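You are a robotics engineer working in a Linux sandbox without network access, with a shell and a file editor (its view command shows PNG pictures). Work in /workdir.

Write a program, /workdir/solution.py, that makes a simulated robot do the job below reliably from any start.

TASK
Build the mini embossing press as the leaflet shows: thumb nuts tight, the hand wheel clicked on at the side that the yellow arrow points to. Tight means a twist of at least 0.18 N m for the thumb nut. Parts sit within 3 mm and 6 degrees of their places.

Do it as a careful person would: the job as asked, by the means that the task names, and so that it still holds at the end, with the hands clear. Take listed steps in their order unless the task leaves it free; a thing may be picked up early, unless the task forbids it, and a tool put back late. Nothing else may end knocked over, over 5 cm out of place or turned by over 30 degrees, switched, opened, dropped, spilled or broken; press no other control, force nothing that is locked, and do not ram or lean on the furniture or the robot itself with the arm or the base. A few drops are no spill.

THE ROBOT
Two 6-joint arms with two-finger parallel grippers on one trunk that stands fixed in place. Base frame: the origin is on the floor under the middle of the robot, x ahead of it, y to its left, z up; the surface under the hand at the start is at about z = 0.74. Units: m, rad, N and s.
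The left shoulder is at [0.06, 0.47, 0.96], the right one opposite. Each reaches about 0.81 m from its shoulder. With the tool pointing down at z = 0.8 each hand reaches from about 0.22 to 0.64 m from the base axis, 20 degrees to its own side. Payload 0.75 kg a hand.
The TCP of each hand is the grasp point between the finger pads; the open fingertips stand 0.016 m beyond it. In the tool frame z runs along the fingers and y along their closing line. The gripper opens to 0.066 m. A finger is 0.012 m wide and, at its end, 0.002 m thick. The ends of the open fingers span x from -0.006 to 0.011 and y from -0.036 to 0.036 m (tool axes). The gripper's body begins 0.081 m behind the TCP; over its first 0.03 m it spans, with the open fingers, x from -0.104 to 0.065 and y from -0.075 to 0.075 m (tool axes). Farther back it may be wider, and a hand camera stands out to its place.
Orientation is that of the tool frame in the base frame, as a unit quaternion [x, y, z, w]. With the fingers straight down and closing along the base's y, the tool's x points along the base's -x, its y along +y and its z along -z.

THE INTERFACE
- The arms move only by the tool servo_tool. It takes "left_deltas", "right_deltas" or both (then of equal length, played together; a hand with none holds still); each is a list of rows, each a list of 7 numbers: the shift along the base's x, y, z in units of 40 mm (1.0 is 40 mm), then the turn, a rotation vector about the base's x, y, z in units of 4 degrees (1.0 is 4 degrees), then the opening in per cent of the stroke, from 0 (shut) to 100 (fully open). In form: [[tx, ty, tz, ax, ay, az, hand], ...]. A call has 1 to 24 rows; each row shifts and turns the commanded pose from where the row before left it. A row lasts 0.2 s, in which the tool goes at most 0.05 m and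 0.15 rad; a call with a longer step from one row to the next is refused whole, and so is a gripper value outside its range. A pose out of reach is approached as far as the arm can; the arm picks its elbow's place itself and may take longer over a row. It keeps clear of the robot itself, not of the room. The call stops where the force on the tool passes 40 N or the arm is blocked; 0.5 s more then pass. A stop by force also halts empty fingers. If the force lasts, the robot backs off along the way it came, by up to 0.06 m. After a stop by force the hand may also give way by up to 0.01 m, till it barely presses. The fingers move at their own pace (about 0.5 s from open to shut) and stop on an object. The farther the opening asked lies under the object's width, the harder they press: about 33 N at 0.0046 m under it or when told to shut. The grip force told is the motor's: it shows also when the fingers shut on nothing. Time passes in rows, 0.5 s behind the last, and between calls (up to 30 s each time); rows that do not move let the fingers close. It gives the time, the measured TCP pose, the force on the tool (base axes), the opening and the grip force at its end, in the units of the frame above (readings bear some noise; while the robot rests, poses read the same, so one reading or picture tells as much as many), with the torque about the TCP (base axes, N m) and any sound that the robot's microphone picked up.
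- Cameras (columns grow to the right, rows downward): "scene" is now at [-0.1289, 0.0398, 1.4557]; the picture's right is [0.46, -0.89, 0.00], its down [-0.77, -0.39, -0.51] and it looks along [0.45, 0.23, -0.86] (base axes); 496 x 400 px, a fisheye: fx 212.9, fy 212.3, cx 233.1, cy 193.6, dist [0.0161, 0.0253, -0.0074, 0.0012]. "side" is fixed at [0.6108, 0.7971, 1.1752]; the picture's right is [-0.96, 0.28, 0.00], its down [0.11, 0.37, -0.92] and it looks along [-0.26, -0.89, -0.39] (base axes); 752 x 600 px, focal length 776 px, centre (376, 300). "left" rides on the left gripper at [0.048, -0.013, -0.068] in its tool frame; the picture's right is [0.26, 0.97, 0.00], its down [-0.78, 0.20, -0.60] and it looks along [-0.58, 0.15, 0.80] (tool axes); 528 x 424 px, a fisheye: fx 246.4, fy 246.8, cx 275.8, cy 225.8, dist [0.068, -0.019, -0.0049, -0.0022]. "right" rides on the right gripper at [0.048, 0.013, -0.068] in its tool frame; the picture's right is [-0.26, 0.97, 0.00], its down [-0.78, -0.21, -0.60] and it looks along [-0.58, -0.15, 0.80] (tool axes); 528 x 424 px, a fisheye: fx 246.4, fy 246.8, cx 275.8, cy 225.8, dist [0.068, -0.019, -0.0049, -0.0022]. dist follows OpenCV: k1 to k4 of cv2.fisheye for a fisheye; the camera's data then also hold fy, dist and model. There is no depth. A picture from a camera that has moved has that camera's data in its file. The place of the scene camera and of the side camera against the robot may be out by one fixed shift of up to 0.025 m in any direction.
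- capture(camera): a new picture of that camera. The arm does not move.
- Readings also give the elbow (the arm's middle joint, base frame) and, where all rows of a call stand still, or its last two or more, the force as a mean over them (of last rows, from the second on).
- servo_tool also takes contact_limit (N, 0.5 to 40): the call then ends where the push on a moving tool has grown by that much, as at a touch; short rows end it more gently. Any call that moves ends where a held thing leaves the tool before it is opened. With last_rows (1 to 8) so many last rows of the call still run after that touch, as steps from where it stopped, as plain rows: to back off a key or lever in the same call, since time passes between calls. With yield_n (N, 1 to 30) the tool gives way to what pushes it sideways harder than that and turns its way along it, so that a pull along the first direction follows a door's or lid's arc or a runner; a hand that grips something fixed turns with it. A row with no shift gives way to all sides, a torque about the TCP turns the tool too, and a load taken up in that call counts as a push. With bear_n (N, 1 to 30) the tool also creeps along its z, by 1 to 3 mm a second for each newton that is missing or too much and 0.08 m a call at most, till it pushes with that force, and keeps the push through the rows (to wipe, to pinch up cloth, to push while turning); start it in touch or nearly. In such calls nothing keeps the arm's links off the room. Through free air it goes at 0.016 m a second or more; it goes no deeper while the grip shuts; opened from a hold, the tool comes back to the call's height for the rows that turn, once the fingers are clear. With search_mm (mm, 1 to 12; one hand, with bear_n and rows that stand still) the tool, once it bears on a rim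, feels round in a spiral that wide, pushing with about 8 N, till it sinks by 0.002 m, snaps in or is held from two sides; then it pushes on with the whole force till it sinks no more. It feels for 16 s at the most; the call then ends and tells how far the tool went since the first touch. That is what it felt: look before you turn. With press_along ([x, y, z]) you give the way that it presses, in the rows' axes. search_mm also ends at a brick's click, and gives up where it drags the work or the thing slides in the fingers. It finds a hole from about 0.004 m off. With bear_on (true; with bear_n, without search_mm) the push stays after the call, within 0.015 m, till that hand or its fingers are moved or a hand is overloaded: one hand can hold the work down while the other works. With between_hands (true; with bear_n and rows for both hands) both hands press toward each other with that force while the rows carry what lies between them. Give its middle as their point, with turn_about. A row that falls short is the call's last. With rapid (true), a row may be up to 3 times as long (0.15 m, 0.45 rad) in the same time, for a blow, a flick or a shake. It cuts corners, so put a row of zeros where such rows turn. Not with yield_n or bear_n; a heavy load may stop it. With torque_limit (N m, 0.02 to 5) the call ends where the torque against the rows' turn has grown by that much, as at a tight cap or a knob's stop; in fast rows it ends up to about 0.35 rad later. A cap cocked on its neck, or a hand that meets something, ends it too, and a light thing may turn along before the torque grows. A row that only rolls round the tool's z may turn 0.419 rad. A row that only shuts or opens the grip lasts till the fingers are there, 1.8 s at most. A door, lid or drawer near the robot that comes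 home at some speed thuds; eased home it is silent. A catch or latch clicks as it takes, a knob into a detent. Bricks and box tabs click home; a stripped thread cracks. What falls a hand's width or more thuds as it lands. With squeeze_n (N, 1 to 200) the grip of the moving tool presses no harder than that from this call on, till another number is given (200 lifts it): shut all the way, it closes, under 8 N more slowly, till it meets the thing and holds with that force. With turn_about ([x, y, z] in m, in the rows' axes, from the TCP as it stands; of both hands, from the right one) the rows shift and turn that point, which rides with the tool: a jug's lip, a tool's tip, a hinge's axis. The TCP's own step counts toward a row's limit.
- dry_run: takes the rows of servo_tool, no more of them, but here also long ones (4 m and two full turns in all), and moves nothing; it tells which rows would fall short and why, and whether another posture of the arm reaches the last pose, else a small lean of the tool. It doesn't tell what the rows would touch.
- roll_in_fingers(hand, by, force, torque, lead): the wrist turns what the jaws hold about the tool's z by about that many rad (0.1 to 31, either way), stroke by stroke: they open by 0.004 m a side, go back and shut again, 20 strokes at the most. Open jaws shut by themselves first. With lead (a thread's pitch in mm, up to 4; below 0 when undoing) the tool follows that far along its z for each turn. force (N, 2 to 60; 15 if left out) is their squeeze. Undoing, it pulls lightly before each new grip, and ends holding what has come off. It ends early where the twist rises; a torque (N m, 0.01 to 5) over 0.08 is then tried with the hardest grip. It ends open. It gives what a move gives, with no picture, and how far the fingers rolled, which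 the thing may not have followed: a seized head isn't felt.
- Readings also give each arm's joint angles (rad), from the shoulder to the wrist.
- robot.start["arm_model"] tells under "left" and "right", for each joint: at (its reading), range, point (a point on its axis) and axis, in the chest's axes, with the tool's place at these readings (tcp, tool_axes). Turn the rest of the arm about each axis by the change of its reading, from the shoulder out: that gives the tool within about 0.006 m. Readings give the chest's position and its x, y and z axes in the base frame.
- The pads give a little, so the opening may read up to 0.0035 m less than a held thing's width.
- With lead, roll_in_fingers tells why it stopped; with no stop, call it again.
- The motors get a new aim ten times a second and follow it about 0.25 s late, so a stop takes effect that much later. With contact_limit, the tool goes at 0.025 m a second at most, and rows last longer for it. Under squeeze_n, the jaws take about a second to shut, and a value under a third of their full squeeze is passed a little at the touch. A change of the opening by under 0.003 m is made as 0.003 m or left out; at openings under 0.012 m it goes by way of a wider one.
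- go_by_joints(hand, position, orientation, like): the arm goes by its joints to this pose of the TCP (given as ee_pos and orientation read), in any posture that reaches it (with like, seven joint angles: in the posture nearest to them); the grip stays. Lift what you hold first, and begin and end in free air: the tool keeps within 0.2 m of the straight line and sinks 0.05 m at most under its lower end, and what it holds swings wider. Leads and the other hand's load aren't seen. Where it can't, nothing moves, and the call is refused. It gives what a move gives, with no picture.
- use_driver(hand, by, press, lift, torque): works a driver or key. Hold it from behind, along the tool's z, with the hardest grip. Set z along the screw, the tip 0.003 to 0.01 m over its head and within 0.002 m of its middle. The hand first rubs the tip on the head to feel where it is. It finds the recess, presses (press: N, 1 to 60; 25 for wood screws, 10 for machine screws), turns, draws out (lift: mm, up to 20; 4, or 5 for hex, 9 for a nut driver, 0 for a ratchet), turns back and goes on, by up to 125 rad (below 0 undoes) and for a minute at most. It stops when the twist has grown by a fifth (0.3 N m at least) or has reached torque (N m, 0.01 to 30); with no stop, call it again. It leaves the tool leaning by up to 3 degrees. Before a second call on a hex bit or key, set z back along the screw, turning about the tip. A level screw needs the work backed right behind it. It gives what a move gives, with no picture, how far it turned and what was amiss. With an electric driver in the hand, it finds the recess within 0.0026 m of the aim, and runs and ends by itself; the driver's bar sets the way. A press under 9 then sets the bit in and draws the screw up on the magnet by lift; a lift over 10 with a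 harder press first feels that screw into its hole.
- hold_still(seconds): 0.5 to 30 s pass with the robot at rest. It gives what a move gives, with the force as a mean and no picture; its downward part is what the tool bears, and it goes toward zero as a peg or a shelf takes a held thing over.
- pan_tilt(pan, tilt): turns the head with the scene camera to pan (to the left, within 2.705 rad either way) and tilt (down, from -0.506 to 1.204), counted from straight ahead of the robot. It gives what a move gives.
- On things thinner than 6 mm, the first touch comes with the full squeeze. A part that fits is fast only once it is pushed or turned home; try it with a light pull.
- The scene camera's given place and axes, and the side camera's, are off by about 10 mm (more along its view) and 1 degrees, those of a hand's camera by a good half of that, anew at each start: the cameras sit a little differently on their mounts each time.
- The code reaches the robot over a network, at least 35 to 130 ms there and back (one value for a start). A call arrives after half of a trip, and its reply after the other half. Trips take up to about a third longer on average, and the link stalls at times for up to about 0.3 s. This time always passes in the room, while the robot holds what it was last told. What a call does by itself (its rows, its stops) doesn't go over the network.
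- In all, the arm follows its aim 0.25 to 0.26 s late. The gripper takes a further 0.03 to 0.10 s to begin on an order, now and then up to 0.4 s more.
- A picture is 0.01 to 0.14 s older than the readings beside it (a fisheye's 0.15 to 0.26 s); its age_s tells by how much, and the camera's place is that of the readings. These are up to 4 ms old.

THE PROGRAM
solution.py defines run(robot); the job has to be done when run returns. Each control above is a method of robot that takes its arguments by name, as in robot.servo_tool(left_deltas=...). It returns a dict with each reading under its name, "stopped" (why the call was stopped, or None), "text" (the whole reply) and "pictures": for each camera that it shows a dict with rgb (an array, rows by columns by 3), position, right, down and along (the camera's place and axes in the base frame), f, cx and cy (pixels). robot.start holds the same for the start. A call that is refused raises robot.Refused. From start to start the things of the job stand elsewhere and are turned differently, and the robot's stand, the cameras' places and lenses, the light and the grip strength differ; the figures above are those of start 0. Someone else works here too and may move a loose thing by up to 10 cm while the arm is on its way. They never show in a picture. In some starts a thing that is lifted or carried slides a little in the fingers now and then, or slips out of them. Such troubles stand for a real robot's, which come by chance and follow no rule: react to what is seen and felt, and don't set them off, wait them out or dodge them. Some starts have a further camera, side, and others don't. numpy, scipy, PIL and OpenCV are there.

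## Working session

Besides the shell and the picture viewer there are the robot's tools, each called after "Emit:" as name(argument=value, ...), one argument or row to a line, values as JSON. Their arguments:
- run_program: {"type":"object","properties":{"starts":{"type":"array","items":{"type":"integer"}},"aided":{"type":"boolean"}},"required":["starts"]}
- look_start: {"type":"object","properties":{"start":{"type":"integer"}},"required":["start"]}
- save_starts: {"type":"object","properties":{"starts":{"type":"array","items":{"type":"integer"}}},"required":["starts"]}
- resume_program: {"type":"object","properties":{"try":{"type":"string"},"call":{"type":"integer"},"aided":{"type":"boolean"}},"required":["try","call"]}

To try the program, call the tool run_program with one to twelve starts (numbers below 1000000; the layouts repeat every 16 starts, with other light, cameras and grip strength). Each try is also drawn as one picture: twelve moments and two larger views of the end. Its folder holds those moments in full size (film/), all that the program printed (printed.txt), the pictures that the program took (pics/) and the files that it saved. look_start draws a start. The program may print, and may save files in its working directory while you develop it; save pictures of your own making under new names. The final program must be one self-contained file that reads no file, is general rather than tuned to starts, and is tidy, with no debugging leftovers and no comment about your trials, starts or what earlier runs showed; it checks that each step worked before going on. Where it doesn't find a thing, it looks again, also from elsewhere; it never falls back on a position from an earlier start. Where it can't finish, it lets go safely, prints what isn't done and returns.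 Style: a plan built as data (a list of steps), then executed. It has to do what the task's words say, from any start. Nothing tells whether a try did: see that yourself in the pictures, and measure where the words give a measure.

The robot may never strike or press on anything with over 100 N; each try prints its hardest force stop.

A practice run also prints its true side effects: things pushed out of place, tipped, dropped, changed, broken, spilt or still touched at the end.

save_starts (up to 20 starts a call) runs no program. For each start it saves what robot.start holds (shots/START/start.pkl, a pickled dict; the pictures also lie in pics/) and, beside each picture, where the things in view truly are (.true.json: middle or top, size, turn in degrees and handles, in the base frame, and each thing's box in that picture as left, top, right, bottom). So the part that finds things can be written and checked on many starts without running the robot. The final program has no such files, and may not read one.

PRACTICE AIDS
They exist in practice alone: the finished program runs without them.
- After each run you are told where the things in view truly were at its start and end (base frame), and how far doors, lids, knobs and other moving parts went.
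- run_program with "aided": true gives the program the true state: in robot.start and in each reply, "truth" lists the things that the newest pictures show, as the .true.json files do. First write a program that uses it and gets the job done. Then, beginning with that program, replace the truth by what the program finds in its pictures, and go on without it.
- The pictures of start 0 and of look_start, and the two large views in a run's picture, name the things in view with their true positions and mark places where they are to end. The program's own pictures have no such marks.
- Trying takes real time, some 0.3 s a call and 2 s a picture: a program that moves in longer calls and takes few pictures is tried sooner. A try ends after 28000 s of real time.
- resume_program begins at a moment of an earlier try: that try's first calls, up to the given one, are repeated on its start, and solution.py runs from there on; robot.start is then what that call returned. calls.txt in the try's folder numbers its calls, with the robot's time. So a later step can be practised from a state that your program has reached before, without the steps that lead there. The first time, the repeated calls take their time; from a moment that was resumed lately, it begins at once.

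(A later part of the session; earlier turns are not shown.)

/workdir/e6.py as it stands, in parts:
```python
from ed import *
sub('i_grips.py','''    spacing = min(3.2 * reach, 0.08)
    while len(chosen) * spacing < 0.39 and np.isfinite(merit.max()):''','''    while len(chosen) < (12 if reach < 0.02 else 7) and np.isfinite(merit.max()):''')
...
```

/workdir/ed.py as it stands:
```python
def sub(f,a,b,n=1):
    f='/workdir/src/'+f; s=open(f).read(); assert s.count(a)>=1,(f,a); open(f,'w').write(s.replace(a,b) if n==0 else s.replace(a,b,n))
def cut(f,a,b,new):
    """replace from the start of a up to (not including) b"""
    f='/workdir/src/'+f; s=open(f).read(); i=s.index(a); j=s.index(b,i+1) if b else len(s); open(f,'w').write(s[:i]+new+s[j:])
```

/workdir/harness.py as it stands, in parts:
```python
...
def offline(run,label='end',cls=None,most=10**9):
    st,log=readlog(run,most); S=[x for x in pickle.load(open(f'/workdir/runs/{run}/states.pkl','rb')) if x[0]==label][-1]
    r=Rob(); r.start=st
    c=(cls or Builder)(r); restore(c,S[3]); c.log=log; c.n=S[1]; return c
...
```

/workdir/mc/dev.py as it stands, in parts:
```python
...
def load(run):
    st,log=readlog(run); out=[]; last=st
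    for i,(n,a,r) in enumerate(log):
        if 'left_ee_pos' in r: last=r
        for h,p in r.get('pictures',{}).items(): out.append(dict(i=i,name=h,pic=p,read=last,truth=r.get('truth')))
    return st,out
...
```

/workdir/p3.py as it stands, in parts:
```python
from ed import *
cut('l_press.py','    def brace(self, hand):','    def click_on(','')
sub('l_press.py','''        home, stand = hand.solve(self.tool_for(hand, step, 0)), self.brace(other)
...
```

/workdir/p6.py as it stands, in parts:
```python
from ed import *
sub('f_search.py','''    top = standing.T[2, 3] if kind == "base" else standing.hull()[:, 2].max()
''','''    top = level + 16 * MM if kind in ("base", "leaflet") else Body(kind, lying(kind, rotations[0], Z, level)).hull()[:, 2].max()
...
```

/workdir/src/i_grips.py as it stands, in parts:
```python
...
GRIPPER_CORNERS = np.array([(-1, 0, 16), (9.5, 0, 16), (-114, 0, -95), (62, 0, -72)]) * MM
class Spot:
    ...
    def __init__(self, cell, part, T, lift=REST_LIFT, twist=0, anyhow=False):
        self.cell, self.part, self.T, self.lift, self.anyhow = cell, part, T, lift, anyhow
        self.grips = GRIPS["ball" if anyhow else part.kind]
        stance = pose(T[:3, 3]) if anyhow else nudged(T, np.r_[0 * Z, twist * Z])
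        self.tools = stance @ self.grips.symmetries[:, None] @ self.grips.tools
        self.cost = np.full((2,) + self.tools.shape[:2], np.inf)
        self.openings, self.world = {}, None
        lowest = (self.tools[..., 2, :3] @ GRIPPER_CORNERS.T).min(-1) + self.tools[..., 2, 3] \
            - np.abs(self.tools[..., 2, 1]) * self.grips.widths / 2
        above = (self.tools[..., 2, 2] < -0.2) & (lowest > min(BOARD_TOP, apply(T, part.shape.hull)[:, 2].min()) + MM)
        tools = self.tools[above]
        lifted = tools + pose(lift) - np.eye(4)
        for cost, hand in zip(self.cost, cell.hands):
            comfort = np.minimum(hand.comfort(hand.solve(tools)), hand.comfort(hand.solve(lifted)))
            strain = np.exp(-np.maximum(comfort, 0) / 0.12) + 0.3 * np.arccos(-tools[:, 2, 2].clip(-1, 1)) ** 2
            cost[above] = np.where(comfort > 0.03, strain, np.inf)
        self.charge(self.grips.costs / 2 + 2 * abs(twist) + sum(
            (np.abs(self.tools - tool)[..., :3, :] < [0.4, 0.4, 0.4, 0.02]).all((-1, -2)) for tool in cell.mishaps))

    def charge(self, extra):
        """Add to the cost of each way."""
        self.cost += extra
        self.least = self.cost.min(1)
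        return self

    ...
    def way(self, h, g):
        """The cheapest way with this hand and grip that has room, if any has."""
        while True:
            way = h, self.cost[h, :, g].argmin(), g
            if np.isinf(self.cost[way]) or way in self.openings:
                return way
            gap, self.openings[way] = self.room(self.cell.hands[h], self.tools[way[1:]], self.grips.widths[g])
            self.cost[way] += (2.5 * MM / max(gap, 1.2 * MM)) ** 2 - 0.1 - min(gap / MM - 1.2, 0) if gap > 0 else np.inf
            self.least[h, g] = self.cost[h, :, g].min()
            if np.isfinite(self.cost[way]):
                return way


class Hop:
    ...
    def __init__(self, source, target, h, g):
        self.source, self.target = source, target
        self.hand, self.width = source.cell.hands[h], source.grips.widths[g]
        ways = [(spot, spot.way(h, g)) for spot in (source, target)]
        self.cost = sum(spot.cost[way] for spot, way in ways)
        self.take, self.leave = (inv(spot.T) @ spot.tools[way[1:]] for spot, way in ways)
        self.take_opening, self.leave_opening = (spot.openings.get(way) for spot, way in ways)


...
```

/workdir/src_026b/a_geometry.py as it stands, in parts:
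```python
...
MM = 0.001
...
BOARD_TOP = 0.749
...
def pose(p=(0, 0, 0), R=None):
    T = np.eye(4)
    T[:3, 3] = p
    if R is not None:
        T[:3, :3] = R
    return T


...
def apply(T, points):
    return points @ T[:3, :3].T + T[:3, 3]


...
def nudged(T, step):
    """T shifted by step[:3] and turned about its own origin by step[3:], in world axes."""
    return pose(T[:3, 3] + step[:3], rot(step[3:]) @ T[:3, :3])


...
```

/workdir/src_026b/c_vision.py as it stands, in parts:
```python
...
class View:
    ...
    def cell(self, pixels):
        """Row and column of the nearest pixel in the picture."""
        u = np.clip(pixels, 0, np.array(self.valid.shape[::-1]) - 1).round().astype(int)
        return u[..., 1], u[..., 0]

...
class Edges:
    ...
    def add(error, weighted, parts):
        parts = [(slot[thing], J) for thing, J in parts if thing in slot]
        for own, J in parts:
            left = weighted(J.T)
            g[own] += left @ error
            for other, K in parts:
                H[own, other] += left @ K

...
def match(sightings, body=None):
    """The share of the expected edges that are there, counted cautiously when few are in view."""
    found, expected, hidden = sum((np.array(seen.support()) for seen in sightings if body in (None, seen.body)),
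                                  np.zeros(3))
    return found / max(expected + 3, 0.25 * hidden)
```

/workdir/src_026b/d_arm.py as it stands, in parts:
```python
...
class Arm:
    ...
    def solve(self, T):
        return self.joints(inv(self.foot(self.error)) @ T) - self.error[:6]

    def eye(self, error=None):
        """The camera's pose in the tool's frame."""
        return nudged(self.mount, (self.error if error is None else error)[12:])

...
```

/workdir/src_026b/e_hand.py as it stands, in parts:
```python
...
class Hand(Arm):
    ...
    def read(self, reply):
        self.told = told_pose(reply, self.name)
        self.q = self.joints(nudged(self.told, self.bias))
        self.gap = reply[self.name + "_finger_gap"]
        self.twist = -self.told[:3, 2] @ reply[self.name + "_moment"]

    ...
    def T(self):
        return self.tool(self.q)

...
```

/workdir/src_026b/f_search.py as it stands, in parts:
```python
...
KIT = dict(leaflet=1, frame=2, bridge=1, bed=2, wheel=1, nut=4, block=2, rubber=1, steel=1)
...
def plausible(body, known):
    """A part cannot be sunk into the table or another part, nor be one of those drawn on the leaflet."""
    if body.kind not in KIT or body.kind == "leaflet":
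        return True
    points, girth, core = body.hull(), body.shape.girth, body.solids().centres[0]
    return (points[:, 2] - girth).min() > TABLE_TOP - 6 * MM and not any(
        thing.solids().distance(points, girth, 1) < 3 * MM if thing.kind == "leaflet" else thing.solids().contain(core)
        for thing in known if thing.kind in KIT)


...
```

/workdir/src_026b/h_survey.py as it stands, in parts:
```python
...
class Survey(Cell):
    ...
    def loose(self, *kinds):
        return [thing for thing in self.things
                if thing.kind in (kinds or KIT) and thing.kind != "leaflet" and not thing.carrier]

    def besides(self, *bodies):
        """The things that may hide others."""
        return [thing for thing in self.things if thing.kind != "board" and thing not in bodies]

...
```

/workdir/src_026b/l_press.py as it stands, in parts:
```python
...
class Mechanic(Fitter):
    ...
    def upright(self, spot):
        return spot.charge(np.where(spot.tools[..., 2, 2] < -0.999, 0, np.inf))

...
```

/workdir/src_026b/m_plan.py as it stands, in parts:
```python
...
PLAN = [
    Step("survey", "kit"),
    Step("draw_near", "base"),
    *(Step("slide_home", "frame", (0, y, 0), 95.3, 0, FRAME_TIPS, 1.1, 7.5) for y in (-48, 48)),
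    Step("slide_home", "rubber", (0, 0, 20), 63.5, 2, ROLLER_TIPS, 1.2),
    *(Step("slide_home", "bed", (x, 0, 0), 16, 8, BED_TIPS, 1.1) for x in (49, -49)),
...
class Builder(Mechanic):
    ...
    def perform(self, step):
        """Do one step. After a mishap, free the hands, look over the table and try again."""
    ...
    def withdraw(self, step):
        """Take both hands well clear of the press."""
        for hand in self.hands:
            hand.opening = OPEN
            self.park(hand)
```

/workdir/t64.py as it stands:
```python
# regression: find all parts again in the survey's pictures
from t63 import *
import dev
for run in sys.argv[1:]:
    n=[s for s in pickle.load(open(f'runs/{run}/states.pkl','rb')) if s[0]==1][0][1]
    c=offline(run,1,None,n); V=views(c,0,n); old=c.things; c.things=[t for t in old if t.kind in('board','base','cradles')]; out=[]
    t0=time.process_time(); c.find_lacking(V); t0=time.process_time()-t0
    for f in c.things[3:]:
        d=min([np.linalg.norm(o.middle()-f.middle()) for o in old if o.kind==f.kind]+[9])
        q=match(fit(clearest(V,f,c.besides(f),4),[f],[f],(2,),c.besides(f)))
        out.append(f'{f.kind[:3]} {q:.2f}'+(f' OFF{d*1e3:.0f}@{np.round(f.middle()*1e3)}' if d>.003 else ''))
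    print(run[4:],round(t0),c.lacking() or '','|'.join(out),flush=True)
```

```bash
cd /workdir; export OMP_NUM_THREADS=1; cat > e7.py <<'E'
from ed import *
cut('i_grips.py','        stance = pose(T[:3, 3]) if anyhow','    def charge','''        self.stance = pose(T[:3, 3]) if anyhow else nudged(T, np.r_[0 * Z, twist * Z])
        self.openings, self.world = {}, None
        every = self.tools()
        self.cost = np.full((2,) + every.shape[:2], np.inf)
        lowest = (every[..., 2, :3] @ GRIPPER_CORNERS.T).min(-1) + every[..., 2, 3] \\
            - np.abs(every[..., 2, 1]) * self.grips.widths / 2
        above = (every[..., 2, 2] < -0.2) & (lowest > min(BOARD_TOP, apply(T, part.shape.hull)[:, 2].min()) + MM)
        tools = every[above]
        lifted = tools + pose(lift) - np.eye(4)
        for cost, hand in zip(self.cost, cell.hands):
            comfort = np.minimum(hand.comfort(hand.solve(tools)), hand.comfort(hand.solve(lifted)))
            strain = np.exp(-np.maximum(comfort, 0) / 0.12) + 0.3 * np.arccos(-tools[:, 2, 2].clip(-1, 1)) ** 2
            cost[above] = np.where(comfort > 0.03, strain, np.inf)
        self.charge(self.grips.costs / 2 + 2 * abs(twist) + sum(
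            (np.abs(every - tool)[..., :3, :] < [0.4, 0.4, 0.4, 0.02]).all((-1, -2)) for tool in cell.mishaps))

    def tools(self):
        """The tool's pose for every symmetry and grip."""
        return self.stance @ self.grips.symmetries[:, None] @ self.grips.tools

    def tool(self, way):
        return self.stance @ self.grips.symmetries[way[1]] @ self.grips.tools[way[2]]

''')
sub('i_grips.py','self.tools[way[1:]], self.grips.widths[g]','self.tool(way), self.grips.widths[g]')
sub('i_grips.py','spot.tools[way[1:]]','spot.tool(way)')
sub('l_press.py','spot.tools[..., 2, 2]','spot.tools()[..., 2, 2]')
E
python e7.py; grep -n "\.tools" src/[i-m]*.py; (python dry.py $(ls runs | grep -E '^026_' | head -6) 025_start81 025_start89 > o1.txt 2>&1 &  python dry.py $(ls runs | grep -E '^026_' | tail -6) 025_start91 026_start101:6 > o2.txt 2>&1; wait); cat o1.txt o2.txt | cut -c1-420
```

```text
src/i_grips.py:26:        self.tools, self.widths, self.costs = (np.array(column) for column in zip(*rows))
src/i_grips.py:72:        every = self.tools()
src/i_grips.py:88:        return self.stance @ self.grips.symmetries[:, None] @ self.grips.tools
src/i_grips.py:91:        return self.stance @ self.grips.symmetries[way[1]] @ self.grips.tools[way[2]]
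src/l_press.py:122:        return spot.charge(np.where(spot.tools()[..., 2, 2] < -0.999, 0, np.inf))
026_start100 bas:[-72. -24.][]|fra:l30 0.4|fra:l6 0.2|rub:l6 0.3|bed:l12 2.2|bed:r12 0.3|blo:l30 1.2|blo:l36 4.0;l54 1.9[15s]|ste:r12 0.1|bri:r54 1.2|nut:r0 0.5|nut:r0 0.7|nut:l0 0.5|nut:r18,l0 3.4;l0 0.5|whe:r6 0.2;braceTrue t=1044 183
026_start101 bas:[-104.   32.]['nut', 'nut'];[-104.   32.]['nut'];[-104.   32.][]|fra:l12 0.2|fra:l12 0.2|rub:l0 0.1|bed:l6 0.5|bed:r18,l6 2.5;l6 0.3|blo:l0 0.9|block FAIL no way to bring the block to its place|ste:r43 0.9|bri:r54 2.6|nut:l0 0.4|nut:l0 0.6|nut:r6,l0 2.6;l0 0.6|nut:r12,l0 3.0;l0 0.6|whe:r19 0.3;braceTrue t=1055 215
026_start103 bas:[-104.  -24.]['nut', 'nut'];[-104.  -24.]['nut'];[-104.  -24.][]|fra:l24 0.3|fra:l6 0.2|rub:l0 0.2|bed:l6 1.2|bed:r6 0.2|blo:l18 1.2|blo:l54 2.0|ste:r12 0.1|bri:r66 1.2|nut:r0 0.5|nut:r0 0.5|nut:l0 0.4|nut:r36,l36,l0 8.0;l30,l0 4.0;l0 0.4[34s]|whe:r6 0.2;braceTrue t=1138 245
026_start104 bas:[-48. -16.][]|fra:r42 0.9|fra:l30 0.3|rub:l23 1.2|bed:r6 0.3|bed:l30 0.7|blo:r0 0.9|blo:l36,r0 2.6;r0 0.9|ste:r6 0.0|bri:r0 0.4|nut:r0 0.5|nut:r0 0.4|nut:r0 0.4|nut:r0 0.6|whe:r0 0.2;braceTrue t=938 268
026_start106 bas:[-80.  24.]['nut'];[-80.  24.][]|fra:l6 0.2|fra:l0 0.2|rub:l0 0.2|bed:l6 0.3|bed:r6 0.3|blo:l0 0.9|blo:l0 1.0|ste:r12 0.2|bri:r12 1.3|nut:l0 0.4|nut:l0 0.6|nut:r0,l0 2.1;l0 0.5|nut:r6,l0 2.4;l0 0.5|whe:r0 0.2;braceTrue t=1073 289
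026_start108 bas:[-104.  -16.]['nut', 'nut'];[-104.  -16.]['nut'];[-104.  -16.][]|fra:l24 0.3|fra:l12 0.2|rub:l0 0.2|bed:l6 1.0|bed:r6 0.2|blo:l30 1.1|blo:l0 0.9|ste:r12 0.1|bri:r12 0.8|nut:r0 0.4|nut:r0 0.5|nut:l0 0.4|nut:r18,l12,l0 5.9;l12,l0 3.2;l0 0.4[20s]|whe:r0 0.2;braceTrue t=1124 308
025_start81 bas:[-72.  24.]['nut'];[-72.  24.][]|fra:l6 0.2|fra:l6 0.2|rub:l0 0.1|bed:l6 0.3|bed:r48 1.7|blo:l0 0.9|blo:l0 0.9|ste:l18 0.5|bri:r54 2.1|nut:l0 0.4|nut:r0,l0 2.5;l0 0.6|nut:l6,l0 2.5;l0 0.4|nut:r6,l0 2.6;l0 0.5|whe:r16 0.2;braceTrue t=1098 327
025_start89 bas:[-88. -24.]['nut', 'block'];[-88. -24.]['block'];[-88. -24.][]|fra:l30 0.4|fra:l6 0.2|rub:l6 0.3|bed:l12 2.1|bed:r6 0.2|blo:r0 0.9|blo:l18 1.0|ste:r12 0.1|bri:r12 0.8|nut:r0 0.4|nut:l12,r0 2.7;r0 0.5|nut:l0 0.4|nut:r18,l0 3.4;l0 0.5|whe:r6 0.2;braceTrue t=1176 353
026_start109 bas:[-104.   -8.]['nut', 'block'];[-104.   -8.]['block'];[-104.   -8.][]|fra:l18,r24 1.3;r24 0.3|fra:l24 0.3|rub:l21 0.8|bed:r6 0.3|bed:l18 0.5|blo:r0 0.9|blo:l18 1.1|ste:r0 0.0|bri:r6 0.7|nut:r0 0.4|nut:r0 0.4|nut:r0 0.4|nut:r12,r0 2.9;r0 0.7|whe:r0 0.2;braceTrue t=1028 183
026_start110 bas:[-104.    8.]['nut', 'nut'];[-104.    8.]['nut'];[-104.    8.][]|fra:l6 0.2|fra:l6 0.2|rub:l0 0.2|bed:l6 0.3|bed:r24 0.7|blo:l0 0.9|blo:l42 1.8|ste:r23 0.4|bri:r48 1.7|nut:l0 0.4|nut:l0 0.5|nut:r0,l0 2.3;l0 0.5|nut:r6,l0 2.5;l0 0.5|whe:r6 0.2;braceTrue t=1130 209
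026_start111 bas:[-40.  -8.][]|fra:r36 0.6|fra:l54 1.2|rub:r6 0.8|bed:r6 0.3|bed:l12,r6 1.2;r6 0.2|blo:r0 0.9|blo:l6,r0 1.8;r0 0.9|ste:r6 0.1|bri:r30 1.1|nut:r0 0.3|nut:r0 0.4|nut:r0 0.7|nut:r6,l36,r0 4.2;l42,r0 3.2;r0 0.5[23s]|whe:r16 0.2;braceTrue t=1087 233
026_start96 bas:[-96. -24.]['nut', 'nut'];[-96. -24.]['nut'];[-96. -24.][]|fra:l24 0.4|fra:l12 0.2|rub:l0 0.2|bed:r6 2.5[13s]|bed:l18 0.3|blo:l24 1.2|blo:l24,l0 2.4;l0 0.9|ste:r12 0.1|bri:r6 1.3|nut:r0 0.5|nut:r0 0.5|nut:l0 0.4|nut:r18,l18,l0 5.5;l18,l0 3.1;l0 0.5[19s]|whe:r6 0.2;braceTrue t=1112 261
026_start98 bas:[-104.  -40.]['nut', 'block'];[-104.  -40.]['block'];[-104.  -40.][]|fra:l30,r36 1.8;r36 0.6|fra:l42 0.7|rub:r37,r12 3.2;r12 1.2[35s]|bed:r0 0.4|bed:l18,r42 2.2;r42 1.0|blo:r30 1.2|blo:l42 1.5|ste:r0 0.0|bri:r0 0.6|nut:r0 0.5|nut:r0 0.4|nut:r0 0.5|nut:l6,r0 2.7;r0 0.8|whe:r6 0.2;braceTrue t=1106 286
026_start99 bas:[-104.   -8.]['nut', 'nut'];[-104.   -8.]['nut'];[-104.   -8.][]|fra:l18,r24 1.4;r24 0.3|fra:l24 0.3|rub:l21 0.9|bed:r6 0.3|bed:l18 0.6|blo:l6,r54 3.7;r54 2.3[32s]|blo:r42 4.2;r12,l54 4.0;l54 2.1[28s]|ste:r0 0.0|bri:r0 0.4|nut:r0 0.4|nut:r0 0.4|nut:r0 0.5|nut:r0 0.5|whe:r0 0.2;braceTrue t=1105 307
025_start91 bas:[-16.   0.][]|fra:r24 0.4|fra:l48 0.7|rub:r12 0.5|bed:r6 0.3|bed:l6,r6 1.1;r6 0.2|blo:r30 1.3|blo:l42 1.7|ste:r6 0.0|bri:r0 0.4|nut:r0 0.4|nut:r0 0.5|nut:r0 0.4|nut:r0 0.5|whe:r15 0.2;braceTrue t=917 341
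026_start101 bed:r30,l18 2.5;l18 0.3|blo:l0 0.9|block FAIL no way to bring the block to its place|ste:r43 1.0|bri:r54 2.6|nut:l0 0.5|nut:l0 0.6|nut:r6,l0 2.6;l0 0.5|nut:r12,l0 3.0;l0 0.5|whe:r23 0.3;braceTrue t=794 341
```

```bash
cd /workdir; export OMP_NUM_THREADS=1; (python t64.py $(ls runs | grep -E '^026_' | head -6) &  python t64.py $(ls runs | grep -E '^026_' | tail -6); wait) 2>&1 | sort; python - <<'E'
import pickle, numpy as np, glob
np.set_printoptions(precision=0,suppress=True)
for f in sorted(glob.glob('/workdir/runs/026*/states.pkl')):
  for s in pickle.load(open(f,'rb')):
    if s[0] in (1,): print(f.split('/')[-2],s[1],[((T[:3,3]*1e3).round().tolist()) for kk,T,c in s[3]['things'] if kk=='block' and c is None])
E
```

```text
start100 24  lea 0.90|fra 0.95|fra 0.91|bri 0.83|bed 0.95|bed 0.92|whe 0.89|nut 0.94|nut 0.92|nut 0.92|nut 0.91|blo 0.85|blo 0.84|rub 0.88|ste 0.79
start101 27  lea 0.94|fra 0.94|fra 0.91|bri 0.93|bed 0.95|bed 0.91|whe 0.91|nut 0.95|nut 0.94|nut 0.94|nut 0.93|blo 0.70|blo 0.70 OFF112@[515. 442. 752.]|rub 0.85|ste 0.81
start103 25  lea 0.97|fra 0.96|fra 0.93|bri 0.82|bed 0.95|bed 0.89|whe 0.94|nut 0.95|nut 0.95|nut 0.93|nut 0.88|blo 0.81|blo 0.85|rub 0.89|ste 0.85
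start104 25  lea 0.91|fra 0.96|fra 0.90|bri 0.88|bed 0.90|bed 0.91|whe 0.91|nut 0.94|nut 0.94|nut 0.92|nut 0.90|blo 0.78|blo 0.86|rub 0.83|ste 0.83
start106 27  lea 0.95|fra 0.96|fra 0.94|bri 0.91|bed 0.91|bed 0.90|whe 0.89|nut 0.95|nut 0.95|nut 0.94|nut 0.93|blo 0.84|blo 0.70|rub 0.86|ste 0.81
start108 29  lea 0.82|fra 0.91|fra 0.94|bri 0.86|bed 0.87|bed 0.94|whe 0.91|nut 0.93|nut 0.92|nut 0.93|nut 0.92|blo 0.80|blo 0.70|rub 0.85|ste 0.72
start109 24  lea 0.97|fra 0.94|fra 0.92|bri 0.87|bed 0.93|bed 0.96|whe 0.87|nut 0.93|nut 0.94|nut 0.93|nut 0.93|blo 0.85|blo 0.73|rub 0.86|ste 0.84
start110 21  lea 0.93|fra 0.93|fra 0.89|bri 0.91|bed 0.96|bed 0.93|whe 0.92|nut 0.94|nut 0.95|nut 0.95|nut 0.94|blo 0.88|blo 0.84|rub 0.86|ste 0.86
start111 27  lea 0.82|fra 0.93|fra 0.93|bri 0.86|bed 0.92|bed 0.82|whe 0.92|nut 0.91|nut 0.89|nut 0.84|nut 0.77|blo 0.78|blo 0.73|rub 0.77|ste 0.80
start96 24  lea 0.94|fra 0.96|fra 0.94|bri 0.91|bed 0.97|bed 0.95|whe 0.92|nut 0.95|nut 0.94|nut 0.93|nut 0.93|blo 0.88|blo 0.85|rub 0.91|ste 0.85
start98 21  lea 0.97|fra 0.94|fra 0.95|bri 0.94|bed 0.90|bed 0.97|whe 0.90|nut 0.95|nut 0.93|nut 0.93|nut 0.93|blo 0.85|blo 0.79|rub 0.91|ste 0.88
start99 26  lea 0.92|fra 0.93|fra 0.92|bri 0.86|bed 0.89|bed 0.94|whe 0.89|nut 0.94|nut 0.94|nut 0.93|nut 0.90|blo 0.79|blo 0.75|rub 0.81|ste 0.83
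026_start100 49 [[593.0, 272.0, 762.0], [629.0, 52.0, 750.0]]
026_start101 51 [[459.0, 346.0, 761.0], [478.0, 34.0, 754.0]]
026_start103 49 [[510.0, 300.0, 762.0], [524.0, 398.0, 751.0]]
026_start104 49 [[265.0, 20.0, 762.0], [391.0, 284.0, 752.0]]
026_start106 50 [[549.0, 185.0, 762.0], [365.0, 276.0, 762.0]]
026_start108 49 [[294.0, 249.0, 762.0], [387.0, 326.0, 762.0]]
026_start109 52 [[343.0, -51.0, 762.0], [426.0, 191.0, 762.0]]
026_start110 47 [[605.0, 8.0, 762.0], [582.0, 298.0, 762.0]]
026_start111 65 [[405.0, -240.0, 762.0], [414.0, 175.0, 762.0]]
026_start96 64 [[602.0, 107.0, 762.0], [463.0, 316.0, 762.0]]
026_start98 53 [[374.0, -35.0, 762.0], [470.0, 208.0, 762.0]]
026_start99 48 [[631.0, -46.0, 750.0], [594.0, 280.0, 750.0]]
```

```bash
cd /workdir; export OMP_NUM_THREADS=1; cat > e7.py <<'E'
from ed import *
sub('f_search.py','''for thing in known if thing.kind in KIT)''','''for thing in known if thing.kind in (*KIT, "base"))''')
sub('f_search.py','sunk into the table or another part,','sunk into the table, the base or another part,')
E
python e7.py; python - <<'E'
from dev import *
c=offline('026_start101',1,None,0)
print([(b.kind,plausible(b,c.besides(b))) for b in c.loose()])
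c=offline('026_start101',20,None,0)
print([(b.kind,plausible(b,c.besides(b))) for b in c.base.riders])
E
grep -n "note(" src/*.py | cut -c1-110 | wc -l; grep -n "note(" src/*.py | grep -v ":\s*note(" ; grep -n -B1 "note(" src/*.py | grep -E ":\s*$|-\s*(if|for|else|except).*:$" | cut -c1-140; python -m pyflakes --version; python -m pycodestyle --version; awk 'length>125' src/*.py | grep -v "note(" | wc -l
```

```text
[('frame', True), ('frame', True), ('bridge', True), ('bed', True), ('bed', True), ('wheel', True), ('nut', True), ('nut', True), ('nut', True), ('nut', True), ('block', True), ('block', False), ('rubber', True), ('steel', True)]
[('frame', True), ('frame', True), ('bridge', True), ('bed', True), ('bed', True), ('wheel', True), ('nut', True), ('nut', True), ('nut', True), ('nut', True), ('block', True), ('rubber', True), ('steel', True), ('block', True)]
29
src/m_plan.py-69-            except Exception as trouble:
9
python3.13: No module named pyflakes
python3.13: No module named pycodestyle
```

```bash
cd /workdir; export OMP_NUM_THREADS=1; cat > tail.py <<'E'


def run(robot):
    builder = Builder(robot)
    for number, step in enumerate(PLAN):
        try:
            builder.perform(step)
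        except Exception as trouble:
            with contextlib.suppress(Exception):
                builder.withdraw(PLAN[-1])
            print(f"Stopped: {trouble}.")
            print("Not done:", "; ".join(map(wording, PLAN[number:])))
            return
    print("The press is built: all parts are seated, the nuts are tight and the wheel has clicked on.")
E
cat > final.py <<'E'
# builds the final file: the sources without their development notes
import glob,re,sys
parts=[]
for f in sorted(glob.glob('/workdir/src/*.py')):
    parts.append(''.join(l for l in open(f) if not re.match(r'\s*note\(',l)).strip('\n')+'\n')
open(sys.argv[1],'w').write('\n\n'.join(parts)+open('/workdir/tail.py').read())
E
cat > lint.py <<'E'
import ast,sys,collections,builtins,re
src=open(sys.argv[1]).read(); tree=ast.parse(src)
loads=collections.Counter(); attrs=collections.Counter(); stores=collections.Counter()
for n in ast.walk(tree):
    if isinstance(n,ast.Name) and isinstance(n.ctx,ast.Load): loads[n.id]+=1
    if isinstance(n,ast.Attribute): (attrs if isinstance(n.ctx,ast.Load) else stores)[n.attr]+=1
    if isinstance(n,ast.Constant) and isinstance(n.value,str): attrs[n.value]+=1
top=set()
for n in tree.body:
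    names=[n.name] if isinstance(n,(ast.FunctionDef,ast.ClassDef)) else [x.id for t in n.targets for x in ast.walk(t) if isinstance(x,ast.Name)] if isinstance(n,ast.Assign) else [(a.asname or a.name) for a in n.names] if isinstance(n,(ast.Import,ast.ImportFrom)) else []
    for x in names:
        if x in top: print('twice',x)
        top.add(x)
        if not loads[x]: print('unused global',x)
    if isinstance(n,ast.ClassDef):
        for m in n.body:
            if isinstance(m,ast.FunctionDef) and not attrs[m.name] and m.name!='__init__': print('unused method',n.name,m.name)
print('unused attrs',[a for a in stores if not attrs[a]])
calls=collections.defaultdict(list)
for n in ast.walk(tree):
    if isinstance(n,ast.Call): calls[n.func.id if isinstance(n.func,ast.Name) else getattr(n.func,'attr','')].append(n)
def funcs():
    for n in tree.body:
        if isinstance(n,ast.FunctionDef): yield n,n.name,0
        if isinstance(n,ast.ClassDef):
            for m in n.body:
                if isinstance(m,ast.FunctionDef): yield m,(n.name if m.name=='__init__' else m.name),1
for f,name,skip in funcs():
    L={x.id for x in ast.walk(f) if isinstance(x,ast.Name) and isinstance(x.ctx,ast.Load)}
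    S={x.id for x in ast.walk(f) if isinstance(x,ast.Name) and not isinstance(x.ctx,ast.Load)}|{a.arg for a in ast.walk(f) if isinstance(a,ast.arg)}|{x.name for x in ast.walk(f) if isinstance(x,(ast.FunctionDef,ast.ExceptHandler)) and x is not f and x.name}
    if S-L-{'_','self'}: print('unused local',name,S-L-{'_','self'})
    if L-S-top-set(dir(builtins)): print('UNDEFINED',name,L-S-top-set(dir(builtins)))
    A=f.args.args[skip:]
    for k,a in enumerate(A):
        if k>=len(A)-len(f.args.defaults) and not any(len(c.args)>k or any(isinstance(x,ast.Starred) for x in c.args) or any(w.arg==a.arg for w in c.keywords) for c in calls[name]): print('default never passed',name,a.arg)
for i,l in enumerate(src.split('\n'),1):
    if len(l)>120: print('long',i,len(l),l.strip()[:70])
    if l!=l.rstrip(): print('trailing',i)
E
python final.py v/final.py; python lint.py v/final.py
```

```text
unused attrs ['found']
default never passed box kind
default never passed camera error
default never passed give torque
default never passed set_fingers squeeze
unused local survey {'step'}
default never passed bring point
unused local draw_near {'step'}
unused local attempt {'cost'}
unused local withdraw {'step'}
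UNDEFINED run {'wording'}
long 430 132 SHAPES = dict(furniture=furniture_shape(), board=board_shape(), cradle
long 989 128 return [row for share in eased(np.abs(aim - start).max() / 0.03) for r
long 1040 121 """Poses whose camera looks along `heading` and whose fingers lean awa
long 1113 128 top = level + 16 * MM if kind in ("base", "leaflet") else Body(kind, l
long 1300 126 reply = self.command("servo_tool", **{name: own[first:first + 24] for 
long 1636 123 if kind in self.lacking() and confirm(part, views, self.besides()) > S
long 1821 125 places = apply(board.T, ground([-0.15 + reach, -0.32 + reach], [0.15 -
long 1827 130 least, weight, spacing, count = (-0.2 * reach, 0.5, 0.04, 14) if cramp
long 1828 122 merit, chosen = np.where(free > (28 * MM if kept_free else least), np.
long 1839 121 return [Spot(cell, part, T) for T in poses if others.clearance(Bulk([B
long 1866 128 if part.kind == "block" and cost > 4 and np.linalg.norm(part.T[:2, 3] 
long 1867 128 nearer = [Spot(cell, part, lying("block", part.T[:3, :3], place), anyh
long 1881 122 return [np.zeros(6)] + [np.r_[about(2, turn) @ X * radius, 0 * Z] for 
long 2136 134 path = hand.line(hand.tool(hand.want), shifted(hand.tool(hand.want), o
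long 2143 122 self.lead(hand, hand.line(hand.tool(hand.want), goal, 4 * MM) + [hand.
long 2171 125 if self.height(hand.load, step) < mouth - 2 * MM and self.work_down(ha
long 2257 121 spans = np.array([np.linalg.norm((studs - hand.foot(hand.error)[:3] @ 
long 2295 127 spot = Spot(self, self.base, self.base.T, 0 * Z).charge(Spot(self, sel
long 2306 122 self.lean(hand, shifted(hand.tool(hand.want), unit(left) * np.clip(np.
```

```bash
cd /workdir; ls; wc -l src/*.py; cat tail.py; cat final.py; cat build.sh; cat x4.py
```

```text
__pycache__
build.sh
bundle.py
cal
cal0.py
cal10.pkl
colours.npy
crop.py
dev.py
dry.py
e1.py
e2.py
e3.py
e4.py
e5.py
e6.py
e7.py
ed.py
final.py
grid0.py
harness.py
kin0.py
lag.pkl
lg.py
lib0.py
lint.py
mc
mont.py
o1.txt
o2.txt
o3.txt
old_b_shapes.py
old_c_vision.py
old_d_arm.py
p1.py
p2.py
p3.py
p4.py
p5.py
p6.py
pics
plot.py
pv.py
runs
shots
solution.py
src
src_021
src_023
src_024
src_025
src_026b
start0
t1.py
t10.py
t100.py
t11.py
t12.py
t13.py
t14.py
t15.py
t16.py
t17.py
t18.py
t19.py
t2.py
t20.py
t21.py
t22.py
t23.py
t24.py
t25.py
t26.py
t27.py
t28.py
t29.py
t3.py
t30.py
t31.py
t32.py
t33.py
t34.py
t35.py
t36.py
t37.py
t38.py
t39.py
t4.py
t40.py
t41.py
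t42.py
t43.py
t44.py
t45.py
t46.py
t47.py
t48.py
t49.py
t5.py
t50.py
t51.py
t52.py
t53.py
t54.py
t55.py
t56.py
t57.py
t58.py
t59.py
t6.py
t60.py
t61.py
t62.py
t63.py
t64.py
t65.py
t66.py
t67.py
t68.py
t69.py
t7.py
t70.py
t71.py
t72.py
t73.py
t8.py
t80.py
t81.py
t82.py
t83.py
t84.py
t85.py
t86.py
t87.py
t88.py
t89.py
t9.py
t90.py
t91.py
t92.py
t93.py
t94.py
t95.py
t96.py
t97.py
t98.py
t99.py
tail.py
tones.pkl
trims.pkl
v
vis0.py
x1.py
x2.py
x3.py
x4.py
x5.py
x6.py
x7.py
   246 src/a_geometry.py
   185 src/b_shapes.py
   294 src/c_vision.py
   129 src/d_arm.py
   184 src/e_hand.py
   161 src/f_search.py
   221 src/g_cell.py
   211 src/h_survey.py
   226 src/i_grips.py
   140 src/j_handle.py
   230 src/k_fit.py
   261 src/l_press.py
    79 src/m_plan.py
  2567 total


def run(robot):
    builder = Builder(robot)
    for number, step in enumerate(PLAN):
        try:
            builder.perform(step)
        except Exception as trouble:
                builder.withdraw(PLAN[-1])
            print(f"Stopped: {trouble}.")
            print("Not done:", "; ".join(map(wording, PLAN[number:])))
            return
    print("The press is built: all parts are seated, the nuts are tight and the wheel has clicked on.")
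# builds the final file: the sources without their development notes
import glob,re,sys
parts=[]
for f in sorted(glob.glob('/workdir/src/*.py')):
    parts.append(''.join(l for l in open(f) if not re.match(r'\s*note\(',l)).strip('\n')+'\n')
open(sys.argv[1],'w').write('\n\n'.join(parts)+open('/workdir/tail.py').read())
#!/bin/bash
# usage: build.sh extra.py
cd /workdir; cat src/*.py harness.py $1 > solution.py; python -m py_compile solution.py && wc -l solution.py
def run(robot):
    RESUME=which(robot)
    cell=resumed(robot,*RESUME) if RESUME else Builder(Tap(robot)); n=0
    try:
        for n,step in enumerate(PLAN):
            if RESUME and n<RESUME[1]: continue
            if n: mark(cell,n)
            cell.perform(step)
        print('all done')
    except (Exception,Late) as e: print(n,repr(e)[:70]); note(traceback.format_exc())
    finish(cell)
```

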